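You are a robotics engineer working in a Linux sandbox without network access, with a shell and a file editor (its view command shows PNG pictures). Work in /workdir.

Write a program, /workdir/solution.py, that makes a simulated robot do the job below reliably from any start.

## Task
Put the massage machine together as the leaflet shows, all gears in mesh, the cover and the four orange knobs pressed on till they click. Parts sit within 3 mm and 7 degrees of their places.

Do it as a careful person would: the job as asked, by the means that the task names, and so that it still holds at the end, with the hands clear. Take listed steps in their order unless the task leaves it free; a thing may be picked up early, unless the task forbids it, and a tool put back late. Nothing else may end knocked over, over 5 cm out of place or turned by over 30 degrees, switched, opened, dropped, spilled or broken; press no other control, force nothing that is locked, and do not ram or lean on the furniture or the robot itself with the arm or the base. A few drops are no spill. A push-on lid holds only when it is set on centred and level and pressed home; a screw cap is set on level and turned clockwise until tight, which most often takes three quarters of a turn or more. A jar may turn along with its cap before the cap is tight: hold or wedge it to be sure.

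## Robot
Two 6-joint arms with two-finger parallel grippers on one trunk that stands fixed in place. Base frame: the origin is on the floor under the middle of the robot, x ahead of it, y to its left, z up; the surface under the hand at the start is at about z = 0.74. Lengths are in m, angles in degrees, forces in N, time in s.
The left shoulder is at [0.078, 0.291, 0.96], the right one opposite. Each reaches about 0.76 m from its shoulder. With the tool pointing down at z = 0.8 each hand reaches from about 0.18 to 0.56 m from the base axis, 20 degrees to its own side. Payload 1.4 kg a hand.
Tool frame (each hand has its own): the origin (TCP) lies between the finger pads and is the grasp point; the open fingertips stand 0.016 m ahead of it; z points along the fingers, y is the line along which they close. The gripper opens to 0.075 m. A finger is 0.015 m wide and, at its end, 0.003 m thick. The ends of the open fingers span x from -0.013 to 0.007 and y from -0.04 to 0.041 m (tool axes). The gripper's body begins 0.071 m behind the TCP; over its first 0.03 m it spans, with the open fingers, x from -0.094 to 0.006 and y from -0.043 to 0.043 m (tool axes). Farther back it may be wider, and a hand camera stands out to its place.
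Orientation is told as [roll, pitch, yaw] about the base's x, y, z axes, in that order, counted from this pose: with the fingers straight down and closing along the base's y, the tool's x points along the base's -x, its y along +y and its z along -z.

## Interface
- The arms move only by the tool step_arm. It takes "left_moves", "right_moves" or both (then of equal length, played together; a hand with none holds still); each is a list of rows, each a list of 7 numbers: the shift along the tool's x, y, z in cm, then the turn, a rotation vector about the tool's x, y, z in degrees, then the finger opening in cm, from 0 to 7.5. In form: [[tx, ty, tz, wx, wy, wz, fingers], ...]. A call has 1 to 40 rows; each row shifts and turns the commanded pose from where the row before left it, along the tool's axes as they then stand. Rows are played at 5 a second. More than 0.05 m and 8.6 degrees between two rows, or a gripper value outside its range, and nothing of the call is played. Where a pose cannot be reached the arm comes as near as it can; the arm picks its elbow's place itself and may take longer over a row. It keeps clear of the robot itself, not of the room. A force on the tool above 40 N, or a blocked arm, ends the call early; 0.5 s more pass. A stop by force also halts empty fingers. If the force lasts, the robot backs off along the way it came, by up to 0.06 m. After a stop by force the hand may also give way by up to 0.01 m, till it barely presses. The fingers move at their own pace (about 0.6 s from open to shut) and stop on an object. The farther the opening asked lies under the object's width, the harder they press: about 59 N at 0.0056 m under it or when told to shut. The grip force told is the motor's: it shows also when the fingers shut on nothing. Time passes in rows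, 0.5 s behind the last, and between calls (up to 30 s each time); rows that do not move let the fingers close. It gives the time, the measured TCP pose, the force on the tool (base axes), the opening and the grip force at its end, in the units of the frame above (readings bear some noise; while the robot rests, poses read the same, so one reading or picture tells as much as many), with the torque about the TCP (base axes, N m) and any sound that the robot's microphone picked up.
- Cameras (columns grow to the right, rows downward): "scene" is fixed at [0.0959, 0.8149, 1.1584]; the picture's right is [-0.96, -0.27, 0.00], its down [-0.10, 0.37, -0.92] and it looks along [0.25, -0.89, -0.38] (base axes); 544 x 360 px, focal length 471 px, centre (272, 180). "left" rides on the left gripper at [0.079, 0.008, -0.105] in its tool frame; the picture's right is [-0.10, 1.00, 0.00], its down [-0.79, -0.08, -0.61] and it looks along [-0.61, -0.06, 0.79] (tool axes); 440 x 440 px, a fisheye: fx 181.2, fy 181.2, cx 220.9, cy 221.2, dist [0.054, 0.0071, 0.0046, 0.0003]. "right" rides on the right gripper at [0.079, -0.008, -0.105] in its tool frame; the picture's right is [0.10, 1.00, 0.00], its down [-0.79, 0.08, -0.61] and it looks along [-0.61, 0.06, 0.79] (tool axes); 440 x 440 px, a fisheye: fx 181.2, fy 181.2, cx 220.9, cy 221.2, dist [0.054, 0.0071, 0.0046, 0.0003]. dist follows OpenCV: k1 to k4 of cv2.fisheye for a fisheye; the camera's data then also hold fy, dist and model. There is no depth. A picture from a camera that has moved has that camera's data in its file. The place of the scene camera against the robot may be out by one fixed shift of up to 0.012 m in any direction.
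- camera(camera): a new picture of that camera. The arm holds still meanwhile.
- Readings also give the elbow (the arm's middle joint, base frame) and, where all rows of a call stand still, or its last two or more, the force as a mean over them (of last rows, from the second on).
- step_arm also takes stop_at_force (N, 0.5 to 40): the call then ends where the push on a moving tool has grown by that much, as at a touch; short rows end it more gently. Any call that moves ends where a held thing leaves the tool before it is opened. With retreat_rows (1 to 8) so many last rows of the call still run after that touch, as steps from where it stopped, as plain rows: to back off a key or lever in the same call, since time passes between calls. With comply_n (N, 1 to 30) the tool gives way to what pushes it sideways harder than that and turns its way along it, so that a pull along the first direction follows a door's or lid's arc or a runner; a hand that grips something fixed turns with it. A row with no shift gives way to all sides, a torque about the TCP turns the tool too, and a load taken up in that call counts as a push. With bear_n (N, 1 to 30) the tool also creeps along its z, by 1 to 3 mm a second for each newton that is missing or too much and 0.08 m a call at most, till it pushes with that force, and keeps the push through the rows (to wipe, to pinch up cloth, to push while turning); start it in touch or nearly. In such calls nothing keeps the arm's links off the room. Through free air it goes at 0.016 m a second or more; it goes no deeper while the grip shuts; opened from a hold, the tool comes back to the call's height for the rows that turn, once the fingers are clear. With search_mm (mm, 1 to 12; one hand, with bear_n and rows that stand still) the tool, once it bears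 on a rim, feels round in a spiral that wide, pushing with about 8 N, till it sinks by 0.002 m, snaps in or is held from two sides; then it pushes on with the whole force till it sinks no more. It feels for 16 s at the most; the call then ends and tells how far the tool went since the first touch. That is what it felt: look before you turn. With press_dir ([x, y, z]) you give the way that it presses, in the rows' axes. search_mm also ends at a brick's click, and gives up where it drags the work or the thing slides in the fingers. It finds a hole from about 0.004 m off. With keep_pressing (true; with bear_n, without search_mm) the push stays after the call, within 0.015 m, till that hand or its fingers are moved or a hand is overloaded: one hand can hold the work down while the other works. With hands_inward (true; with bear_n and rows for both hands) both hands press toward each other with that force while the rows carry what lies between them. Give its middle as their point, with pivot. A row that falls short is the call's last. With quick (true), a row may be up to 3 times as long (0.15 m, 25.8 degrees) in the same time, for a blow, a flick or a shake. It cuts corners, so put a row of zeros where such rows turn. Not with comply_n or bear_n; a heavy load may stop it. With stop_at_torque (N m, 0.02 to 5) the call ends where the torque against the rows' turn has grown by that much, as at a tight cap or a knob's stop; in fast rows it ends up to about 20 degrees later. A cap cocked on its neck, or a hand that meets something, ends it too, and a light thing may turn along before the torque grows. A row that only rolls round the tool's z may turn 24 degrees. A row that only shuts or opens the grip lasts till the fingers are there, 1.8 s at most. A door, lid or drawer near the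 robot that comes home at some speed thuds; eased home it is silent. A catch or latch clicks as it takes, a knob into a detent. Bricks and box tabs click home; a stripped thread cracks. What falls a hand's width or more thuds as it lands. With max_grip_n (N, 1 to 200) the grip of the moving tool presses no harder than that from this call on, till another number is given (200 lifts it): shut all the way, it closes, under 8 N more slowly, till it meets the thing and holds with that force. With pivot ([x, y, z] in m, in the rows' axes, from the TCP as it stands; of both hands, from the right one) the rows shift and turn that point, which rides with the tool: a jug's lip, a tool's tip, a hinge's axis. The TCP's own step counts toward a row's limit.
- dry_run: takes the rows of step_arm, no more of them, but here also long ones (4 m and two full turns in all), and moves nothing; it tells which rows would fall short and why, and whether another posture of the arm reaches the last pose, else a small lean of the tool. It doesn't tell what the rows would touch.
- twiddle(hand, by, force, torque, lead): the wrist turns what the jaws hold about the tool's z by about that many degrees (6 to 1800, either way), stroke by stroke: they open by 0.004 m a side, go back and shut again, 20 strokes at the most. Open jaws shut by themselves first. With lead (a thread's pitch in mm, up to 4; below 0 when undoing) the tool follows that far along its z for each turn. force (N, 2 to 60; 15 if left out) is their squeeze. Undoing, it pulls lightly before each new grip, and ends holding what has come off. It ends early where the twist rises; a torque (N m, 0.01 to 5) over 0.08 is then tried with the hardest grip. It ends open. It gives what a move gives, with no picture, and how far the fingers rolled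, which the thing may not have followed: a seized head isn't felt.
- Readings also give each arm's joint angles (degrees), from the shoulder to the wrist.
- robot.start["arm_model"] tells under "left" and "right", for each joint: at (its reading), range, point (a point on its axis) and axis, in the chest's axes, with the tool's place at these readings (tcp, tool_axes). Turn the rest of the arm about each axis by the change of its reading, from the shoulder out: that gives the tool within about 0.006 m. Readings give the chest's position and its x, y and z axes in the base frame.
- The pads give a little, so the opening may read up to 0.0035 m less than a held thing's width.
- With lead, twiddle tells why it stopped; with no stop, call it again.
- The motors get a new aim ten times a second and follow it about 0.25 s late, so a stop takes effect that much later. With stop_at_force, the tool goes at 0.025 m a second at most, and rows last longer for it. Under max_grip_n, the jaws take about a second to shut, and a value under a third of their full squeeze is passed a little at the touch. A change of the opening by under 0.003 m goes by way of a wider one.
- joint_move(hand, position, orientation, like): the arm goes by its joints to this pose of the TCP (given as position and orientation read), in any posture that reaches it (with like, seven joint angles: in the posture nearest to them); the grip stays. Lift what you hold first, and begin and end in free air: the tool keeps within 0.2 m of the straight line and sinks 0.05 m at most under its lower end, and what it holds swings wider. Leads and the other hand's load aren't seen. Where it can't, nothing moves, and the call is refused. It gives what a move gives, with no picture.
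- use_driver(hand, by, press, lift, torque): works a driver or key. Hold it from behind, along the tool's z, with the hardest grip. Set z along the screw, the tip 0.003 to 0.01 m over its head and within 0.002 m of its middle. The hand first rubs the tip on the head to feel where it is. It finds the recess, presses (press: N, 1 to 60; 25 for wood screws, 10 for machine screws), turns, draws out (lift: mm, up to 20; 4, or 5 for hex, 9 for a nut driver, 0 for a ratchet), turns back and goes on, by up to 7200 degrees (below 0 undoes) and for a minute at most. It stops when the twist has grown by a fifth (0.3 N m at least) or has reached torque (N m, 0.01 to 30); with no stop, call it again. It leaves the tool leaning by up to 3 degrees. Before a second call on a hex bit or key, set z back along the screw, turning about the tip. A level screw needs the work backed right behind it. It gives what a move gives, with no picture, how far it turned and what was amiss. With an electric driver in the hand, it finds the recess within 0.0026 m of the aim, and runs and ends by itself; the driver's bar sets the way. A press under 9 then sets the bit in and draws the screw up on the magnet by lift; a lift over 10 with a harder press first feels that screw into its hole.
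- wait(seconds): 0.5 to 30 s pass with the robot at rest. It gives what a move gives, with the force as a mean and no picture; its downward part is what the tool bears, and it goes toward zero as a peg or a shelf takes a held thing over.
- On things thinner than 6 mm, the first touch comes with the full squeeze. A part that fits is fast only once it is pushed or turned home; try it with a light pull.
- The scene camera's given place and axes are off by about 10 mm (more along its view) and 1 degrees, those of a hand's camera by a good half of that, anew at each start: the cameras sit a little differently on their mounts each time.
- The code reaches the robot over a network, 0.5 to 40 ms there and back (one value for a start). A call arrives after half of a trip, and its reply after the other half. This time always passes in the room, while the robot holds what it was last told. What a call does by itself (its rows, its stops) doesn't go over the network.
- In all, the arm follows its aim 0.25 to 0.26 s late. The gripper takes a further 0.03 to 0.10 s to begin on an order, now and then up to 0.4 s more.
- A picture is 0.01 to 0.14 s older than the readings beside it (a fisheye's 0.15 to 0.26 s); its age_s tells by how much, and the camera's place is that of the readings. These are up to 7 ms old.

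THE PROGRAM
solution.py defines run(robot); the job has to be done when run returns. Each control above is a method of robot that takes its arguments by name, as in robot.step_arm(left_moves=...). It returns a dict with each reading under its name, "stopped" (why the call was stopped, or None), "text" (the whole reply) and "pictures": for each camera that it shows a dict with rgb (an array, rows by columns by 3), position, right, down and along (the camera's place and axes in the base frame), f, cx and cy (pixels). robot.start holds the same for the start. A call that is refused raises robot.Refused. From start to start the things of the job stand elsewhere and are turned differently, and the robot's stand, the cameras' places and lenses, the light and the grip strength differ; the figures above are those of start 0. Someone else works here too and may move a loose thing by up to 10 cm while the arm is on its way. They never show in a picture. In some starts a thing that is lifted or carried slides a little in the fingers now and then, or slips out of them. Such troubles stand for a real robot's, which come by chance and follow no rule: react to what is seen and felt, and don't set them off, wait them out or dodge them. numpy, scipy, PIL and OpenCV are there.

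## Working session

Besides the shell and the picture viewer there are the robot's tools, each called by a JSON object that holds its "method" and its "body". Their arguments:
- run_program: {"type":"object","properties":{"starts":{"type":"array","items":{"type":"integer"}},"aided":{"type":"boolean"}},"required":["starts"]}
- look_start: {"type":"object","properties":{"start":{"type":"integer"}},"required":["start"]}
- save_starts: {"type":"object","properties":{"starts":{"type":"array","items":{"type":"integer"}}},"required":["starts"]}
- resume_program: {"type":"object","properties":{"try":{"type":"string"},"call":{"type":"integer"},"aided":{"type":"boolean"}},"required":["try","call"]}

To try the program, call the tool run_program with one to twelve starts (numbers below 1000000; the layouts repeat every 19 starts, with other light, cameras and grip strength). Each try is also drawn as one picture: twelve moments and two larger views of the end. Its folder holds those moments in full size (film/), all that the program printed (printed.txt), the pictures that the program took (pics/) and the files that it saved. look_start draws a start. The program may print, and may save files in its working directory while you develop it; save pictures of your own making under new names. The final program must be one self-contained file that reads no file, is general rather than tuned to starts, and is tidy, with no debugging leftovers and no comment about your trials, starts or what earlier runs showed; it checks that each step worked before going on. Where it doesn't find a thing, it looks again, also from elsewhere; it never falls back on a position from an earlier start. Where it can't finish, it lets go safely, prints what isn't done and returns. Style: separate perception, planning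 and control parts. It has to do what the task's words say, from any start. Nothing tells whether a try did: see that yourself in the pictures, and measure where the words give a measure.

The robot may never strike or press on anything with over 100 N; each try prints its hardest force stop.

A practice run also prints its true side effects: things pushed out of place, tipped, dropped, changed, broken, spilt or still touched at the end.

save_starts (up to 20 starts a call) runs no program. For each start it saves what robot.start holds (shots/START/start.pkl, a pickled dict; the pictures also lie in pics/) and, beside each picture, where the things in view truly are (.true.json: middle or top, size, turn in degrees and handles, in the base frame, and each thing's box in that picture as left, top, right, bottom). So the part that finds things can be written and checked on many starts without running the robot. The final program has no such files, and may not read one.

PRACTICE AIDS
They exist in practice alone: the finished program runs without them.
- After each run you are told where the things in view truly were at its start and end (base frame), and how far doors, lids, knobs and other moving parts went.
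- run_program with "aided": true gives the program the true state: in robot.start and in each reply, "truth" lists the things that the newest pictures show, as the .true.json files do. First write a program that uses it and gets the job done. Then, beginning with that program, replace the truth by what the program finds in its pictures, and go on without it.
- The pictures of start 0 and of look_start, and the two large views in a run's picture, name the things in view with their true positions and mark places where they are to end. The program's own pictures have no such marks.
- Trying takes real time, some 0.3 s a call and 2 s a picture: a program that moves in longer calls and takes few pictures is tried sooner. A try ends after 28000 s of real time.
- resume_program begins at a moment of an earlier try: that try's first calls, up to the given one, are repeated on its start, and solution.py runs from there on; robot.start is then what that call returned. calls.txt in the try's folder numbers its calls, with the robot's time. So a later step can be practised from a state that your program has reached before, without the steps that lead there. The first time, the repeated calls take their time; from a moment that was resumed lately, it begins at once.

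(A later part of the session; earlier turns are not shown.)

```bash
cd /workdir && ls && cat build.sh && wc -l src/*.py
```

```text
build.sh
dev
pics
runs
shots
solution.py
solution_v7_clean.py
solution_v8_clean.py
src
src_v1
src_v2
src_v3
src_v4
src_v5
src_v6
src_v7
src_v8
start0
tmp
#!/bin/bash
# ./build.sh [experiment.py]: concatenates src/*.py (plus dev harness and experiment) into solution.py
cd /workdir
python - "$@" <<'P'
import glob,sys
parts=[open(f).read().rstrip('\n') for f in sorted(glob.glob('src/*.py'))]
lib='\n\n\n'.join(parts)+'\n'
open('dev/lib.py','w').write(lib)
extra=[open(f).read() for f in (['dev/harness.py']+sys.argv[1:] if sys.argv[1:] else [])]
open('solution.py','w').write('\n\n'.join([lib]+extra))
P
    10 src/00_head.py
   153 src/10_geometry.py
   216 src/20_edges.py
   130 src/25_solids.py
   119 src/30_shapes.py
   291 src/35_finding.py
   111 src/40_calibration.py
   280 src/45_scene.py
   329 src/50_planning.py
   214 src/60_control.py
   152 src/64_hands.py
   165 src/67_insertion.py
   127 src/70_job.py
  2297 total
```

```bash
cd /workdir && cat src/50_planning.py
```

```text
# ----------------------------------------------------------------------------
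# Planning: where each part belongs, how to hold it and which way to go
# ----------------------------------------------------------------------------
POISE = 15  # the open hand takes a last look this high over its grasp


class Grip:
    """A way to hold a kind of part.

    `width` lies between the fingers, which come down wider by `spare`; `tip` is the fingertips' height
    over the part's foot, and `yaws` are the hand's turns against the part. A hand that comes down
    turned on by `skew` turns the part that far as it shuts. The hand holds the part so far `along` its
    x, at a point that lies `back` of the fingertips' axis.
    """

    def __init__(self, width, tip, yaws=range(0, 360, 15), spare=20, skew=0, back=0, along=0):
        self.width, self.tip, self.yaws, self.skew, self.back = width, tip, np.radians(yaws), skew * DEG, back
        self.wide, self.ajar, self.along = width + spare, width + 7, along
        self.cost = 10 * abs(self.skew) + back / 2

    def fits(self, opening):
        """Whether the reading of the shut fingers, whose pads give a little, tells of this hold."""
        return abs(opening + 1 - self.width) < 3

    def swept(self):
        """Points that the hand passes as it shuts."""
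        return np.vstack([hand_points(self.wide), hand_points(self.ajar)])

    def tool(self, yaw, lean):
        """The tool's pose in the part's axes. Leaning fingers hold with a corner, so they reach further on."""
        slant = abs(np.sin(lean))
        tips = rot_z(yaw) @ (9 * np.sin(lean) * slant, 0, self.tip + 7.5 * slant) + (self.along, 0, 0)
        return tool_pose(tips, yaw, lean) @ shift(self.back, 0, -16)


GRIPS = {BATTERY: [Grip(22, 17, (0, 180)), Grip(52, 17, (90, 270)),
                   *[Grip(22, 17, (0, 180), 36, skew) for skew in (-35, -20, 20, 35)]],
         MOTOR: [Grip(14, 31, spare=9.5)], IDLER: [Grip(16, 10, spare=9.5)], DRIVE: [Grip(22, 13)],
         FALLEN: [Grip(32, 4, (0, 180), along=-13), Grip(32, 10, (0, 180), 10, along=-13),
                  Grip(39.7, 10, (90, 270), 10, along=-7)],
         COVER: [Grip(21, 10.5, (90, 270))], KNOB: [Grip(28.6, 5.5), Grip(28.6, 9.5, back=3)],
         DISC: [Grip(22.5, 8.5, [a + b for a in (0, 180) for b in range(-45, 46, 15)])]}
DEPTH = {BATTERY: 11.5, MOTOR: 11.5, IDLER: 12, DRIVE: 12, COVER: 7, DISC: 10, KNOB: 8}  # from first touch to home
TEETH = {MOTOR: 10, IDLER: 12, DRIVE: 24}
LEANS = np.radians([0, 10, 20, 30, 40, 50, -4, -8, -16, -24])


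class Seat:
    """A part's place in the housing as the leaflet shows it; `mate` is the seat that it meshes with or sits on."""

    def __init__(self, kind, x, y, z, yaw=0.0, mate=None):
        self.kind, self.drawn, self.mate = kind, flat(x, y, yaw * DEG, z), mate
        self.part, self.done = None, False

    def goal(self):
        """The place, adapted to how the mate truly sits."""
        if self.mate is None or self.mate.part is None:
            return self.drawn
        mate, yaw = self.mate.part.place, yaw_of(self.drawn)
        if self.kind is KNOB:
            return mate @ inv(self.mate.drawn) @ self.drawn
        if self.kind is DISC:
            return self.drawn @ pose(rot_z(wrap(yaw_of(mate) - yaw, DRIVE.period)))
        own, other = TEETH[self.kind], TEETH[self.mate.kind]
        way = np.arctan2(*(self.drawn - self.mate.drawn)[1::-1, 3])
        meshed = way + np.pi + (np.pi - other * (yaw_of(mate) - way)) / own
        return self.drawn @ pose(rot_z(wrap(meshed - yaw, 2 * np.pi / own)))


def alike(kind, place):
    """The place in all turns in which a part looks the same."""
    step = 15 * DEG if kind is KNOB else kind.period
    return [place @ pose(rot_z(k * step)) for k in range(round(2 * np.pi / step))]


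def leaflet_steps():
    """The seats in the leaflet's order; those of one step may be filled in any order."""
    motor = Seat(MOTOR, *MOTOR_RING, 6.6, 18)
    idler = Seat(IDLER, POSTS[1], 0, 27.2, 15, motor)
    idlers = [idler, Seat(IDLER, POSTS[2], 0, 27.2, 0, idler)]
    drives = [Seat(DRIVE, POSTS[0], 0, 27.2, 0, idlers[0]), Seat(DRIVE, POSTS[3], 0, 27.2, 7.5, idlers[1])]
    discs = [Seat(DISC, POSTS[0], 0, 58.2, 0, drives[0]), Seat(DISC, POSTS[3], 0, 58.2, 97.5, drives[1])]
    knobs = [Seat(KNOB, *apply(disc.drawn, (x, 0, 7.5)), mate=disc) for disc in discs for x in (-29, 29)]
    return [[Seat(BATTERY, 0, -42.75, 6.6)], [motor], idlers[:1], idlers[1:], drives, [Seat(COVER, 0, 0, 43.7)],
            discs, knobs]


def hand_points(opening):
    """Points on the gripper, its camera and the wrist, in the tool's axes."""
    edges = np.linspace(FINGER, np.roll(FINGER, -1, 0), 8, endpoint=False).reshape(-1, 3)
    thick = np.interp(edges[:, 2], (-62, -52, -29, -6, 16), (26, 23, 14.3, 7.1, 2.9))
    thick *= np.clip(1 + edges[:, 0] / 80, 0, 1)
    finger = np.vstack([edges * (1, 0, 1), np.c_[edges[:, 0], thick, edges[:, 2]]])
    points = [(finger + (0, opening / 2, 0)) * (1, s, 1) for s in (1, -1)]
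    points += [Prism(oblong(50, 45, 0, (6, 6)) - (44, 0), 0, 0).at(z) for z in (-66, -100)]
    points += [Prism(oblong(25, 85, 0, (8, 3)) - (40, 0), 0, 0).at(z) for z in (-105, -135)]
    points += [Prism(circle(45, (-44, 0), 12), 0, 0).at(z) for z in (-135, -170, -210)]
    points += [[(x, y, z) for x, z in ((88, -97), (68, -112), (106, -117), (86, -133)) for y in (-22, 0, 22)]]
    return np.vstack(points + [np.linspace((0, 0, -115), (70, 0, -105), 6)])


class Relief:
    """Heights of all that a hand must keep clear of, grown by several margins."""

    CELL, CORNER = 2.0, np.array([40, -720])
    MARGINS, COSTS = (2, 4, 8, 16), (np.inf, 3, 1, 0.3)

    def __init__(self, scene, but=None):
        heights = np.zeros((720, 450), np.float32)
        inner = oblong(106, 71, 11, (2, 2))[::-1]
        wall = np.vstack([HOUSING_BOX.outline, HOUSING_BOX.outline[:1], inner, inner[:1]])
        tops = [Prism(wall, 0, 0).at(50)] + [Prism(circle(6, (x, 0), 8), 0, 0).at(39) for x in POSTS]
        tops = [apply(scene.housing, top) for top in tops]
        for parts, frame in ((scene.loose, np.eye(4)), (scene.mounted, scene.housing)):
            tops += [apply(frame @ part.place, prism.at(prism.high))
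                     for part in parts if part is not but for prism in part.kind.solid.prisms]
        tops += [Prism(circle(62, shoulder_of(hand)[:2]), 0, 0).at(TABLE + 400) for hand in SIDE]
        for up in np.arange(0, 310, 5):
            strip = leaflet_points(scene.leaflet, np.array([-220, 220]), up + 5) - scene.leaflet[:3, 0] * 6
            tops.append(np.vstack([strip, strip[::-1] + scene.leaflet[:3, 0] * 60]))
        for top in sorted(tops, key=lambda top: top[:, 2].max()):
            corners = np.rint((top[:, :2] - self.CORNER) / self.CELL * 16).astype(np.int32)
            cv2.fillPoly(heights, [corners], float(top[:, 2].max() - TABLE), shift=4)
        heights[:, 0] = 400
        self.to_platform, self.grown = inv(scene.platform), []
        for margin in self.MARGINS:
            size = 2 * int(margin / self.CELL) + 1
            grown = cv2.dilate(heights, cv2.getStructuringElement(cv2.MORPH_ELLIPSE, (size, size)))
            self.grown.append(grown + np.where(grown > 0, margin / 2, 1))

    def crowding(self, points):
        cells = np.clip(np.rint((points[:, :2] - self.CORNER) / self.CELL).astype(int), 0, (449, 719))
        ahead, _, z = apply(self.to_platform, points).T
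        gap = np.hypot(np.maximum(ahead, 0), z - np.clip(z, *PLATFORM)).min()
        return next((cost for margin, cost, grown in zip(self.MARGINS, self.COSTS, self.grown)
                     if gap < margin or (z - TABLE < grown[cells[:, 1], cells[:, 0]]).any()), 0)


class Plan:
    """A hand's way of taking a part to a seat, or first to one of some `stops` on the table."""

    def __init__(self, cost, part, hand, grip, yaw, lean, stops=None):
        self.cost, self.part, self.hand, self.grip, self.lean, self.stops = cost, part, hand, grip, lean, stops
        self.heading = yaw_of(part.place) + yaw + grip.skew
        self.seat = self.hold = None

    def is_like(self, other):
        return (self.hand, self.grip) == (other.hand, other.grip) and abs(wrap(self.heading - other.heading)) < 20 * DEG

    def held(self):
        """The part's place in the tool's axes, with the hand's heading kept as far as the grip allows."""
        yaw = self.heading - self.grip.skew - yaw_of(self.part.place)
        return inv(self.grip.tool(min(self.grip.yaws, key=lambda allowed: abs(wrap(allowed - yaw))), self.lean))

    def grasp(self, higher=0):
        """The tool's pose for the part's latest place."""
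        return self.part.place @ flat(0, 0, self.grip.skew, higher) @ inv(self.held())


class Planner:
    def __init__(self, scene):
        self.scene, self.calibration = scene, scene.calibration

    def room(self, hand, tool):
        return joint_room(self.calibration.joints(hand, tool, 3))

    def pose_cost(self, hand, tool, points, relief, rise=35):
        """How awkward it is to come down to this pose."""
        cost = relief.crowding(apply(tool, points))
        if cost == np.inf:
            return cost
        room = self.room(hand, tool)
        if room > 3 * DEG:
            room = min(room, self.room(hand, shift(z=rise) @ tool))
        return cost + max(0, 3 - room / (7 * DEG)) if room > 3 * DEG else np.inf

    def plans(self, part, goals, lean_cost):
        """All ways of carrying a part to one of these goals in the base frame, the best first."""
        relief, plans = Relief(self.scene, part), []
        unturned = flat(*goals[0][:2, 3], 0, goals[0][2, 3])
        for grip, hand, lean in itertools.product(GRIPS[part.kind], SIDE, LEANS):
            swept, ajar = grip.swept(), hand_points(grip.ajar)

            @functools.cache
            def put_cost(step):
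                return self.pose_cost(hand, unturned @ grip.tool(step * 5 * DEG, lean), ajar, relief)

            for yaw in grip.yaws:
                cost = self.pose_cost(hand, part.place @ grip.tool(yaw + grip.skew, lean), swept, relief)
                if cost < np.inf:
                    cost += min(put_cost(round(wrap(yaw_of(goal) + yaw) / (5 * DEG))) for goal in goals)
                    cost += lean_cost * lean ** 2 + (lean < 0) + grip.cost
                    plans.append(Plan(cost, part, hand, grip, yaw, lean))
        return sorted((plan for plan in plans if plan.cost < np.inf), key=lambda plan: plan.cost)

    def can_take(self, part):
        relief, grip = Relief(self.scene, part), GRIPS[part.kind][0]
        points = grip.swept()
        return any(self.pose_cost(hand, part.place @ grip.tool(yaw, lean), points, relief) < 3
                   for lean, hand, yaw in itertools.product(LEANS, SIDE, grip.yaws))

    def righting(self, part):
        """Ways of raising a fallen part so far over the table that it drops onto its foot."""
        relief, grip, solid = Relief(self.scene, part), GRIPS[part.kind][0], part.kind.solid
        raised = pose(rot_y(35 * DEG), (0, 0, 0.6 * solid.foot[2, 3])) @ inv(solid.foot)
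        spot = part.origin if part.astray else part.place @ shift(grip.along)
        stops = [spot @ pose(rot_z(yaw * DEG)) @ raised for yaw in range(0, 360, 30)]
        points, plans = grip.swept(), []
        for hand, yaw, lean in itertools.product(SIDE, grip.yaws, LEANS):
            cost = self.pose_cost(hand, part.place @ grip.tool(yaw, lean), points, relief)
            if cost < np.inf:
                cost += min(self.pose_cost(hand, stop @ grip.tool(yaw, lean), points, relief) for stop in stops)
                plans.append(Plan(cost, part, hand, grip, yaw, lean, stops))
        return sorted((plan for plan in plans if plan.cost < np.inf), key=lambda plan: plan.cost)

    def to_seat(self, part, seat):
        goals = alike(part.kind, self.scene.housing @ seat.goal())
        plans = self.righting(part) if part.kind is FALLEN else self.plans(part, goals, 10)
        for plan in plans:
            plan.seat = seat
        return plans

    def free_spots(self, part):
        """Places on the table, amid those where things have stood, with room round them."""
        relief = Relief(self.scene, part)
        hull = cv2.convexHull(np.float32(self.scene.footing))
        grid = [np.array(at) for at in itertools.product(range(200, 660, 12), range(-400, 400, 12))
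                if cv2.pointPolygonTest(hull, at, True) > 0.5 * part.kind.solid.radius]
        for room in (14, 4):
            ring = np.vstack([circle(r, count=40) for r in np.linspace(0, part.kind.solid.radius + room, 6)])
            spots = [at for at in grid if relief.crowding(np.c_[ring + at, np.full(len(ring), TABLE + 2)]) <= 1]
            if len(spots) > 20:
                break
        return spots

    def via_table(self, part, seat, later):
        """Ways of first setting the part down where the `later` planner can take it on to the seat."""
        ends = part.place[:3, 3], (self.scene.housing @ seat.drawn)[:3, 3]
        shoulders = [min(map(shoulder_of, SIDE), key=lambda s: np.linalg.norm(s - end))[:2] for end in ends]

        def stretch(spot):
            return max(abs(np.linalg.norm(spot - shoulder) - 420) for shoulder in shoulders)

        options, tried, place = [], [], part.place
        for spot in sorted(self.free_spots(part), key=stretch):
            if len(tried) == 6 or any(np.linalg.norm(spot - other) < 45 for other in tried):
                continue
            tried.append(spot)
            for turn in np.arange(0, part.kind.period, 45 * DEG)[:1 if part.kind is KNOB else 4]:
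                part.place = stop = flat(*spot, yaw_of(self.scene.housing @ seat.drawn) + turn)
                onward = later.to_seat(part, seat)
                part.place = place
                for plan in self.plans(part, alike(part.kind, stop), 1.5)[:5] if onward else []:
                    plan.cost, plan.seat, plan.stops = plan.cost + onward[0].cost + 2, seat, alike(part.kind, stop)
                    options.append(plan)
        return options

    def ranked(self, part, seat):
        plans = self.to_seat(part, seat)
        if not plans or plans[0].cost > 4:
            plans += self.via_table(part, seat, self)
        return sorted(plans, key=lambda plan: plan.cost)

    def best_turn(self, plan, held, goals):
        """Of goals in the base frame that look alike, the index of the one best reached with the part held so."""
        relief, hand, points = Relief(self.scene, plan.part), plan.hand, hand_points(plan.grip.ajar)
        for higher in (0, 4):
            tools = [shift(z=higher) @ goal @ inv(held) for goal in goals]
            costs = [self.pose_cost(hand, tool, points, relief) for tool in tools]
            rolls = [self.calibration.joints(hand, tool)[5] if cost < np.inf else 0 for tool, cost in zip(tools, costs)]
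            if min(costs) < np.inf:
                return int(np.argmin(costs + 0.3 * np.square(rolls)))
        return None

    def outline(self, plan):
        """The main poses of a plan, the low ones a little too low and too near the robot."""
        grasp, held = plan.grasp(), plan.held()
        goals = plan.stops or alike(plan.part.kind, self.scene.housing @ plan.seat.goal())
        put = goals[self.best_turn(plan, held, goals) or 0] @ inv(held)
        poses = []
        for low in (grasp, put):
            high = self.within_reach(plan.hand, shift(z=60) @ low)
            poses += [high, shift(-7, 0, -8) @ low, high]
        return poses

    def viewpoint(self, plan):
        """A pose over the part from which the camera sees it past the platform."""
        tool = shift(z=plan.part.kind.solid.height + 22) @ plan.grasp()
        eye = apply(inv(self.scene.platform) @ tool, nominal_mount(plan.hand)[:3, 3])
        tool = self.within_reach(plan.hand, shift(x=max(0, 10 - eye[0])) @ tool)
        relief, points = Relief(self.scene), hand_points(plan.grip.wide)
        rise = next((z for z in range(0, 80, 10) if relief.crowding(apply(shift(z=z) @ tool, points)) < 1), 0)
        return self.within_reach(plan.hand, shift(z=rise) @ tool)

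    def release_opening(self, arm, grip):
        relief = Relief(self.scene)
        openings = np.linspace(grip.wide, grip.ajar, 4)
        return min(openings, key=lambda width: max(1, relief.crowding(apply(arm.tool, hand_points(width)))))

    def within_reach(self, hand, tool, radius=700):
        """The pose, drawn toward the shoulder as far as is needed."""
        away = (tool[:3, 3] - shoulder_of(hand)) * (1, 1, 0)
        distance = np.linalg.norm(away)
        for new in np.arange(min(distance, radius), 100, -5):
            drawn = pose(at=away * (new / distance - 1)) @ tool
            if self.room(hand, drawn) > 3 * DEG:
                return drawn
        return tool

    def route(self, arm, target):
        """Poses to pass on the way to a target: up, across and down."""
        points = hand_points(max(arm.opening, arm.asked_opening))
        if arm.load:
            points = np.vstack([points] + arm.load.hulls())
        relief, start, best = Relief(self.scene), arm.tool, (np.inf, None)
        for height, radius in itertools.product((45, 75, 105, 140, 190), (700, 440, 360)):
            a, b = (shift(z=max(0, TABLE + height - apply(end, points)[:, 2].min())) @ end for end in (start, target))
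            way = [self.within_reach(arm.hand, *stop) for stop in ((a,), (a, radius), (b, radius), (b,))]
            stations = [self.calibration.joints(arm.hand, tool) for tool in way]
            if min(joint_room(q) for q in stations) < 0:
                continue
            passed = np.vstack([np.linspace(p, q, 3 + int(np.abs(q - p).max() / (2.5 * DEG)))
                                for p, q in itertools.pairwise(stations)])
            crowding = relief.crowding(np.vstack([apply(self.calibration.tool(arm.hand, q), points) for q in passed]))
            if best[1] is None or crowding < best[0]:
                best = (crowding, way)
            if crowding == 0:
                break
        return (best[1] or []) + [target]
```

```bash
cd /workdir && cat src/70_job.py
```

```text
# ----------------------------------------------------------------------------
# The job: look round, then fetch, put in and check one part after the other
# ----------------------------------------------------------------------------
SETBACKS, SURVEYS = 8, 9  # so many may come in one step of the leaflet


class Job:
    def __init__(self, robot):
        self.scene = Scene()
        self.planner = Planner(self.scene)
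        self.hands = Hands(robot, self.scene, self.planner)
        self.steps = leaflet_steps()
        self.plan, self.failed, self.surveys = None, [], 0

    def find_all(self):
        """Looks round, and again from elsewhere while a part is missing that no stray one may be hiding."""
        views = []
        for scatter in (bool(self.scene.footing), 1, 1):
            self.surveys += 1
            views = self.hands.survey(views, scatter)
            if not any(map(self.scene.missing, KINDS)) or any(part.astray for part in self.scene.loose):
                break

    def choose(self, plans, kind):
        """The best of the plans that the robot finds clear of its own body."""
        def cost(plan):
            return plan.cost + 0.3 * (plan.hand in self.hands.parked) + sum(map(plan.is_like, self.failed))

        for plan in sorted(plans, key=cost):
            arm = self.hands.arms[plan.hand]
            self.hands.make_way(arm)
            if arm.can_pass(self.planner.outline(plan)):
                return plan
        raise Lost(f"no {kind.name} was found within reach")

    def fetch(self, kind, make_plans):
        """Takes a part to its seat, or to a stop on its way there."""
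        for _ in range(4):
            plan = self.choose(make_plans(), kind)
            if self.hands.inspect(plan):
                break
        else:
            raise Trouble(f"the {kind.name} does not keep its place")
        self.plan = plan
        self.hands.pick(plan)
        if plan.stops:
            self.hands.set_down(plan, plan.stops)
        else:
            Insertion(self.hands, plan).run()
        self.plan = None

    def plans_for(self, seat):
        """Ways of filling a seat. A part that has gone astray comes first, as it may lie in the way."""
        parts = [part for part in self.scene.loose if part.kind.name == seat.kind.name]
        return [plan for part in [part for part in parts if part.astray] or parts
                for plan in self.planner.ranked(part, seat)[:40]]

    def fill(self, seat):
        """Brings a part to the seat, by way of some stops on the table if it needs them."""
        for _ in range(5):
            if seat.part is None:
                self.fetch(seat.kind, functools.partial(self.plans_for, seat))
        if seat.part is None:
            raise Trouble(f"the {seat.kind.name} gets no nearer to its seat")

    def clear_the_way(self):
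        """Moves those discs and knobs to freer spots that the finished machine would put out of reach."""
        for index in (-2, -1):
            seat = self.steps[index][0]
            ahead = [other for step in self.steps[:len(self.steps) + index + 1] for other in step
                     if other is not seat and other.part is None]
            later = Planner(self.scene.foreseen(ahead, seat.kind))
            for part in [part for part in self.scene.loose if part.kind is seat.kind]:
                ways = functools.partial(self.planner.via_table, part, seat, later)
                if not later.can_take(part) and ways():
                    self.fetch(seat.kind, ways)

    def free_hand(self):
        """Gives up the plan that a setback has interrupted."""
        if self.plan is not None:
            self.hands.give_up(self.plan)
            self.failed.append(self.plan)
            self.plan = None

    def do_step(self, seats):
        """Fills the seats of one step of the leaflet, and starts anew after a setback."""
        lost, self.surveys = not self.scene.machine_found, 0
        for setback in itertools.count():
            try:
                self.free_hand()
                if lost:
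                    self.find_all()
                    lost = False
                if seats[0].kind in (DRIVE, COVER) and setback < 5:
                    self.clear_the_way()
                for seat in np.roll(seats, -setback):
                    self.fill(seat)
                break
            except Trouble as trouble:
                if setback == SETBACKS or self.surveys >= SURVEYS:
                    raise
                print(f"Trying again, because {trouble}.")
                lost = lost or isinstance(trouble, Lost) or setback % 3 == 2
        if not all(seat.done for seat in seats):
            raise Trouble(f"a {seats[0].kind.name} cannot be pressed home")

    def withdraw(self):
        """Lets go of what is still held, and takes both hands away."""
        for action in (self.free_hand, *[functools.partial(self.hands.park, arm) for arm in self.hands.arms.values()]):
            try:
                action()
            except Trouble as trouble:
                print(f"Could not withdraw fully, because {trouble}.")

    def left_to_do(self):
        return [seat.kind.name for seats in self.steps for seat in seats if not seat.done]


def run(robot):
    job = Job(robot)
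    try:
        for seats in job.steps:
            job.do_step(seats)
    except Trouble as trouble:
        print(f"Stopped, because {trouble}. Not in place: {', '.join(job.left_to_do())}.")
    finally:
        job.withdraw()
```

```bash
cd /workdir && cat src/60_control.py src/64_hands.py
```

```text
# ----------------------------------------------------------------------------
# Control: moving the soft arms to true poses
# ----------------------------------------------------------------------------
LAGS = np.radians([[0.22, 1.1, 0.4, 0.55, 0.45, 0.38],  # how far each joint stops short, turning back ...
                   [0.22, 0.75, 0.35, 0.55, 0.45, 0.38]])  # ... and turning on
CREEP_LAGS = np.radians([0, 1.0, 0.55, -0.55, 0, 0])  # the same while the hand sinks slowly
KICKED = (0, 3, 4, 5)  # the joints that answer well to a short kick
KICK_DEAD = np.radians([0.45, 0, 0, 0.3, 0.55, 0.25])  # a kick moves a joint only beyond this ...
KICK_GAIN = np.array([0.37, 1, 1, 0.42, 0.5, 0.45])  # ... and then by this share
KICK_SCATTER = 0.08 * DEG
STRETCHED = -25 * DEG  # beyond this angle of the elbow the arm takes longer to come to rest


class Trouble(Exception):
    """A step did not go as planned."""


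class Lost(Trouble):
    """A thing is not where it was."""


class Slipped(Lost):
    """A held thing has left the fingers."""


def best_turns(error, slope):
    """The turns of up to three kicked joints that leave the least error, counting their own scatter."""
    least, best = error @ error, np.zeros(6)
    for joints in itertools.chain(*[itertools.combinations(KICKED, count) for count in (1, 2, 3)]):
        used = np.isin(range(6), joints)
        turns = -np.linalg.lstsq(slope * used, error, rcond=None)[0] * used
        scatter = slope * used * (KICK_SCATTER + 0.2 * np.abs(turns))
        left = np.sum((error + slope @ turns) ** 2) + np.sum(scatter ** 2)
        if left < least:
            least, best = left, turns
    return best


class Arm:
    def __init__(self, rig, hand):
        self.rig, self.hand, self.calibration = rig, hand, rig.calibration
        self.aim = self.reading()
        self.q, self.play = inverse(hand, self.aim), np.zeros(6)
        self.asked_opening, self.load, self.lags = 75.0, None, LAGS.copy()
        first = Picture(rig.reply["pictures"][hand])
        self.calibration.mounts[hand] = find_mount(first, hand, self.opening)[0]
        first.hide([apply(inv(self.calibration.mount(hand)), o) for o in gripper_outlines(self.opening)])
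        self.gains, self.told_mounts = first.table_gains(), []

    def _value(self, name):
        return self.rig.reply[f"{self.hand}_{name}"]

    def reading(self):
        turn = Rotation.from_euler("xyz", self._value("orientation"), degrees=True).as_matrix()
        return pose(turn @ DOWN, np.array(self._value("position")) * 1000)

    @property
    def opening(self):
        return self._value("grip_width") * 1000

    @property
    def tool(self):
        return self.calibration.tool(self.hand, self.q, self.play)

    @property
    def aimed(self):
        return inverse(self.hand, self.aim)

    def update(self, reading):
        q = inverse(self.hand, reading)
        if q is None:
            return
        way = np.linalg.norm(change(forward(self.hand, self.q), reading) * (1, 1, 1, 150, 150, 150))
        if way > 0.6:
            self.calibration.travelled(self.hand, way)
            self.play = np.clip(self.play + (q - self.q) / SLACK, -1, 1)
        self.q = q

    def picture(self):
        picture = Picture(self.rig.call("camera", camera=self.hand)["pictures"][self.hand], self.gains)
        self.told_mounts.append(change(nominal_mount(self.hand), inv(self.reading()) @ picture.told))
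        self.update(picture.told @ inv(nominal_mount(self.hand) @ nudge(np.mean(self.told_mounts, 0))))
        picture.pose = self.calibration.camera(self.hand, self.q, self.play)
        picture.hide([apply(inv(self.calibration.mount(self.hand)), o) for o in gripper_outlines(self.opening)])
        return picture

    def joints(self, tool):
        q = self.calibration.joints(self.hand, tool)
        if joint_room(q) < 0:
            raise Trouble(f"the {self.hand} hand cannot reach there")
        return q

    def rows(self, path):
        tools = [self.aim] + [forward(self.hand, q) for q in path]
        steps = [change(a, b) for a, b in itertools.pairwise(tools)]
        return [[*(s[:3] / 10).tolist(), *np.degrees(s[3:]).tolist(), self.asked_opening / 10] for s in steps]

    def step(self, path, **options):
        """Plays joint poses, one a row, and gives the reply."""
        reply = self.rig.call("step_arm", **{f"{self.hand}_moves": self.rows(path)}, **options)
        self.aim = forward(self.hand, path[-1])
        if reply["stopped"] or "out of reach" in reply["text"] or "bear_n" in options:
            self.anchor()
        if "left the tool" in (reply["stopped"] or ""):
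            raise Slipped(f"a part slipped out of the {self.hand} hand")
        return reply

    def run(self, path, **options):
        for first in range(0, len(path), 40):
            reply = self.step(path[first:first + 40], **options)
            if reply["stopped"] or "out of reach" in reply["text"]:
                raise Trouble(f"the {self.hand} hand was stopped: {reply['stopped'] or 'out of reach'}")

    def anchor(self):
        """Sets the command to where the arm stands."""
        self.aim = self.reading()
        self.rig.call("joint_move", hand=self.hand, position=self._value("position"),
                      orientation=self._value("orientation"), like=self._value("joint angles"))

    def spaced(self, stations, step):
        """Rows along straight lines in joint space, easing out slowly enough for the soft arm not to swing."""
        stations = [self.aimed] + list(stations)
        dense = np.vstack([np.linspace(a, b, 8, endpoint=False) for a, b in itertools.pairwise(stations)]
                          + [stations[-1]])
        tools = [forward(self.hand, q) for q in dense]
        moves = np.array([change(a, b) for a, b in itertools.pairwise(tools)])
        needs = (np.linalg.norm(moves[:, :3], axis=1) / step, np.linalg.norm(moves[:, 3:], axis=1) / (7.5 * DEG),
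                 np.abs(np.diff(dense, axis=0))[:, :3].max(1) / (5 * DEG))
        rows = np.r_[0, np.cumsum(np.max(needs, 0) + 1e-9)]
        for count in itertools.count(1):
            pace = np.minimum(np.minimum(0.5 * np.arange(1, count + 1), 0.25 * np.arange(count, 0, -1)), 1)
            if pace.sum() >= rows[-1]:
                marks = np.cumsum(pace) / pace.sum() * rows[-1]
                return list(np.stack([np.interp(marks, rows, column) for column in dense.T], 1))

    def move(self, *tools, step=40.0):
        """Goes through these poses, aiming beyond each by the joints' lag, and learns that lag anew."""
        stations, last, play, joints = [], self.q, self.play, np.arange(6)
        for tool in tools:
            q = self.joints(tool)
            play = np.clip(play + (q + SLACK * play - last) / (0.5 * SLACK), -1, 1)
            leg, last = q + SLACK * play - last, q + SLACK * play
            stations.append(last + np.tanh(leg / (0.2 * DEG)) * self.lags[(leg > 0) * 1, joints])
        path, before = self.spaced(stations, step), self.q
        self.run(path + path[-1:] * (3 if last[2] < STRETCHED else 1))
        swung = ((self.q - before) * np.sign(leg) > 0.6 * DEG) & (np.abs(leg) > 0.2 * DEG)
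        used = (leg[swung] > 0) * 1, joints[swung]
        lags = np.clip((self.aimed - self.q) * np.sign(leg), 0, 2 * LAGS[0])[swung]
        self.lags[used] += 0.6 * (lags - self.lags[used])

    def straight(self, tool, step=20.0):
        start = self.tool
        count = 1 + int(np.linalg.norm(change(start, tool)[:3]) / 15)
        self.move(*[between(start, tool, (k + 1) / count) for k in range(count)], step=step)

    def trim(self, tool, tolerance, rounds=3):
        """Kicks the joints that help most, till the fingertips or the load's foot lie within the tolerance."""
        level = pose(at=(tool @ (self.load.place if self.load else shift(z=16)))[:3, 3])

        def miss(q):
            there = self.calibration.tool(self.hand, q, self.play) @ inv(tool) @ level
            return change(level, there) * (1, 1, 0, 20, 20, 30)

        for _ in range(rounds):
            error = miss(self.q)
            wanted = best_turns(error, np.array([miss(self.q + 1e-4 * axis) - error for axis in np.eye(6)]).T / 1e-4)
            if error @ error < tolerance ** 2 or not wanted.any():
                return
            way = np.sign(wanted)
            wanted = np.clip(wanted + SLACK * (way - self.play) * np.abs(way), -1.2 * DEG, 1.2 * DEG)
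            rest = np.where(way == 0, self.aimed, self.q + wanted)
            kick = np.where(way == 0, rest, self.q + wanted / KICK_GAIN + way * KICK_DEAD)
            self.run([kick, rest, np.where(np.arange(6) == 3, wanted + self.aimed, rest)])

    def grip(self, opening, **options):
        self.asked_opening = float(np.clip(opening, 0, 75))
        self.run([self.aimed] * 2, **options)

    def bear(self, force, rows=8, shifts=()):
        """Presses straight down with a force, meanwhile shifting the tool's pose in the base frame."""
        start = self.calibration.tool(self.hand, self.q)
        down = change(forward(self.hand, self.q), forward(self.hand, self.joints(shift(z=-5) @ start)))[:3]
        path = [self.joints(move @ start) + CREEP_LAGS for move in shifts] or [self.q + CREEP_LAGS]
        self.step(path + path[-1:] * (rows - len(path)), bear_n=force, press_dir=unit(down).tolist())

    def can_pass(self, tools):
        """Asks the robot whether the arm gets through these poses without meeting itself."""
        stations = [self.aimed] + [self.calibration.joints(self.hand, tool) for tool in tools]
        if min(joint_room(q) for q in stations) < 0:
            return False
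        path = [q for a, b in itertools.pairwise(stations) for q in np.linspace(a, b, 4)[1:]]
        reply = self.rig.call("dry_run", **{f"{self.hand}_moves": self.rows(path)})
        return "would fall short" not in reply["text"]


class Rig:
    """The robot with its latest readings."""

    def __init__(self, robot, calibration):
        self.robot, self.reply, self.calibration = robot, robot.start, calibration
        self.clicks = 0
        self.arms = {hand: Arm(self, hand) for hand in SIDE}

    def call(self, name, **arguments):
        try:
            reply = getattr(self.robot, name)(**arguments)
        except self.robot.Refused as refusal:
            raise Trouble(f"{name} was refused: {refusal}") from refusal
        self.clicks += any(sound in str(reply.get("heard")) for sound in ("snap", "click"))
        if "left_position" in reply:
            self.reply = reply
            for arm in self.arms.values():
                arm.update(arm.reading())
        return reply
# ----------------------------------------------------------------------------
# Control: looking round, and picking up and setting down parts
# ----------------------------------------------------------------------------
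SURVEY = ((40, 50, 930, 20, 0), (-20, 170, 890, -25, 0), (60, 330, 900, -20, 15), (130, 170, 890, 15, 25),
          (110, 0, 880, 35, 20), (10, -40, 860, -30, 5))  # ahead of and beside the machine, height, yaw, lean
SCATTER = (30, 30, 15, 15, 8)  # how far a repeated survey strays from these


class Hands:
    """Both hands at work in the scene, one at a time; the other waits at its side."""

    def __init__(self, robot, scene, planner):
        self.scene, self.planner = scene, planner
        self.rig = Rig(robot, scene.calibration)
        self.arms, self.parked = self.rig.arms, set()
        self.random = np.random.default_rng(0)

    def look(self, arm, search=False):
        """Takes a picture and learns from the machine in it. Gives the picture and whether the machine was seen."""
        picture = arm.picture()
        clear = picture.without(arm.load.hulls(arm.tool)) if arm.load else picture
        seen = self.scene.track_machine(clear, arm) or (search and self.scene.search_machine(clear, arm))
        picture.pose = self.scene.calibration.camera(arm.hand, arm.q, arm.play)
        return picture, seen

    def go(self, arm, target):
        arm.move(*(self.planner.route(arm, target) if self.scene.leaflet is not None else [target]))

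    def park(self, arm):
        if arm.hand not in self.parked:
            self.go(arm, tool_pose((270, 420 * SIDE[arm.hand], 950)))
            self.parked.add(arm.hand)

    def make_way(self, arm):
        for other in self.arms.values():
            if other is not arm:
                self.park(other)

    def travel(self, arm, target):
        self.make_way(arm)
        self.parked.discard(arm.hand)
        self.go(arm, target)

    def rise(self, arm, height):
        arm.straight(self.planner.within_reach(arm.hand, shift(z=height) @ arm.tool))

    def survey(self, earlier, scatter):
        """Looks at the whole table with both hands and takes stock. Gives the views, with the earlier ones."""
        scene, views = self.scene, list(earlier)
        for arm in self.arms.values():
            views.append((self.look(arm, search=True)[0], arm.hand, arm.q, arm.play))
        for hand, arm in self.arms.items():
            arm.asked_opening = 75
            for ahead, beside, z, yaw, lean in SURVEY + self.random.uniform(-1, 1, (6, 5)) * SCATTER * scatter:
                at = scene.housing[:3, 3] + (ahead, SIDE[hand] * beside, z - TABLE)
                azimuth = np.arctan2(*(at - shoulder_of(hand))[1::-1])
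                view = tool_pose(at, azimuth + SIDE[hand] * yaw * DEG, lean * DEG)
                self.travel(arm, self.planner.within_reach(hand, view))
                views.append((self.look(arm, search=True)[0], hand, arm.q, arm.play))
        if not scene.machine_found:
            raise Lost("the housing was not found")
        for picture, *posture in views:
            picture.pose = scene.calibration.camera(*posture)
        scene.take_stock([view[0] for view in views])
        return views

    def inspect(self, plan):
        """Looks at a part from close by. Returns whether it still lies as it did when the plan was made."""
        arm, part, before = self.arms[plan.hand], plan.part, plan.part.place
        arm.asked_opening = plan.grip.wide
        self.travel(arm, self.planner.viewpoint(plan))
        picture, _ = self.look(arm)
        if self.scene.see_loose(picture, part, False):
            moved = change(before, part.place)
            turned = 0 if part.kind in (KNOB, MOTOR, IDLER) else wrap(moved[5], part.kind.period)
            return np.linalg.norm(moved[:2]) < 12 and abs(turned) < 0.15
        if not self.scene.seek_loose(picture, part):
            raise Lost(f"the {part.kind.name} is no longer in its place")
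        return False

    def pick(self, plan):
        arm, part, scene = self.arms[plan.hand], plan.part, self.scene
        if np.linalg.norm((arm.tool - plan.grasp())[:2, 3]) > 12:
            arm.straight(shift(z=(arm.tool - plan.grasp())[2, 3]) @ plan.grasp())
        arm.straight(plan.grasp(POISE))
        picture, _ = self.look(arm)
        if not (scene.see_loose(picture, part, True) or scene.hides(picture, part)):
            raise Trouble(f"the {part.kind.name} is not between the fingers")
        arm.trim(plan.grasp(POISE), 2)
        for _ in range(3):
            arm.straight(plan.grasp())
            if (arm.tool - plan.grasp())[2, 3] < 2.5:
                break
        arm.trim(plan.grasp(), 2.5)
        arm.grip(0)
        if not plan.grip.fits(arm.opening):
            raise Trouble(f"the {part.kind.name} was not gripped")
        scene.loose.remove(part)
        part.origin = part.origin if part.astray else upright(part.place)
        part.place, arm.load = inv(arm.tool) @ part.place @ pose(rot_z(plan.grip.skew)), part
        scene.see_gripped(self.look(arm)[0], arm)
        plan.hold = part.place
        self.rise(arm, 30)
        if not plan.grip.fits(arm.opening):
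            raise Slipped(f"the {part.kind.name} slipped out of the fingers")

    def let_go(self, plan):
        """Opens the hand and lifts it off the part."""
        arm, part = self.arms[plan.hand], plan.part
        arm.load, part.place = None, arm.tool @ part.place
        above = shift(z=part.kind.solid.height - plan.grip.tip + 16) @ arm.tool
        for _ in range(3):
            with contextlib.suppress(Slipped):
                arm.grip(self.planner.release_opening(arm, plan.grip))
                arm.straight(self.planner.within_reach(arm.hand, above))
                return

    def set_down(self, plan, stops):
        """Sets the held part on the table; one that has tipped too far to be levelled rights itself there."""
        arm, part = self.arms[plan.hand], plan.part
        stop = stops[self.planner.best_turn(plan, plan.hold, stops) or 0]

        def gap(tool):
            return apply(tool @ part.place, part.kind.solid.base)[:, 2].min() - TABLE

        def low_over(height):
            holds = [between(part.place, plan.hold, share) for share in (0, 0.5, 1)]
            tool = max((stop @ inv(hold) for hold in holds), key=lambda t: min(self.planner.room(arm.hand, t), DEG))
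            return shift(z=height - gap(tool)) @ tool

        self.travel(arm, low_over(30))
        self.scene.see_held(self.look(arm)[0], arm)
        arm.straight(low_over(5))
        arm.bear(3 if tilt_of(arm.tool @ part.place) < 4 * DEG else 8)
        if stops is plan.stops and part.kind is not FALLEN and gap(arm.tool) > 5:
            raise Lost(f"something lies where the {part.kind.name} was to be set down")
        self.let_go(plan)
        if part.kind is FALLEN and tilt_of(part.place) > 45 * DEG:
            part.kind, part.place = MOTOR, part.place @ FALLEN.solid.foot
        part.place = upright(part.place)
        self.scene.loose.append(part)

    def give_up(self, plan):
        """Puts a part that is still held back where it was, and lifts the hand."""
        arm = self.arms[plan.hand]
        if arm.load and plan.grip.fits(arm.opening):
            self.rise(arm, 30)
            self.set_down(plan, alike(plan.part.kind, plan.part.origin))
        else:
            arm.load, self.scene.dropped, self.scene.drop_site = None, plan.part, arm.tool[:2, 3]
            arm.grip(plan.grip.wide)
            self.rise(arm, 45)
```

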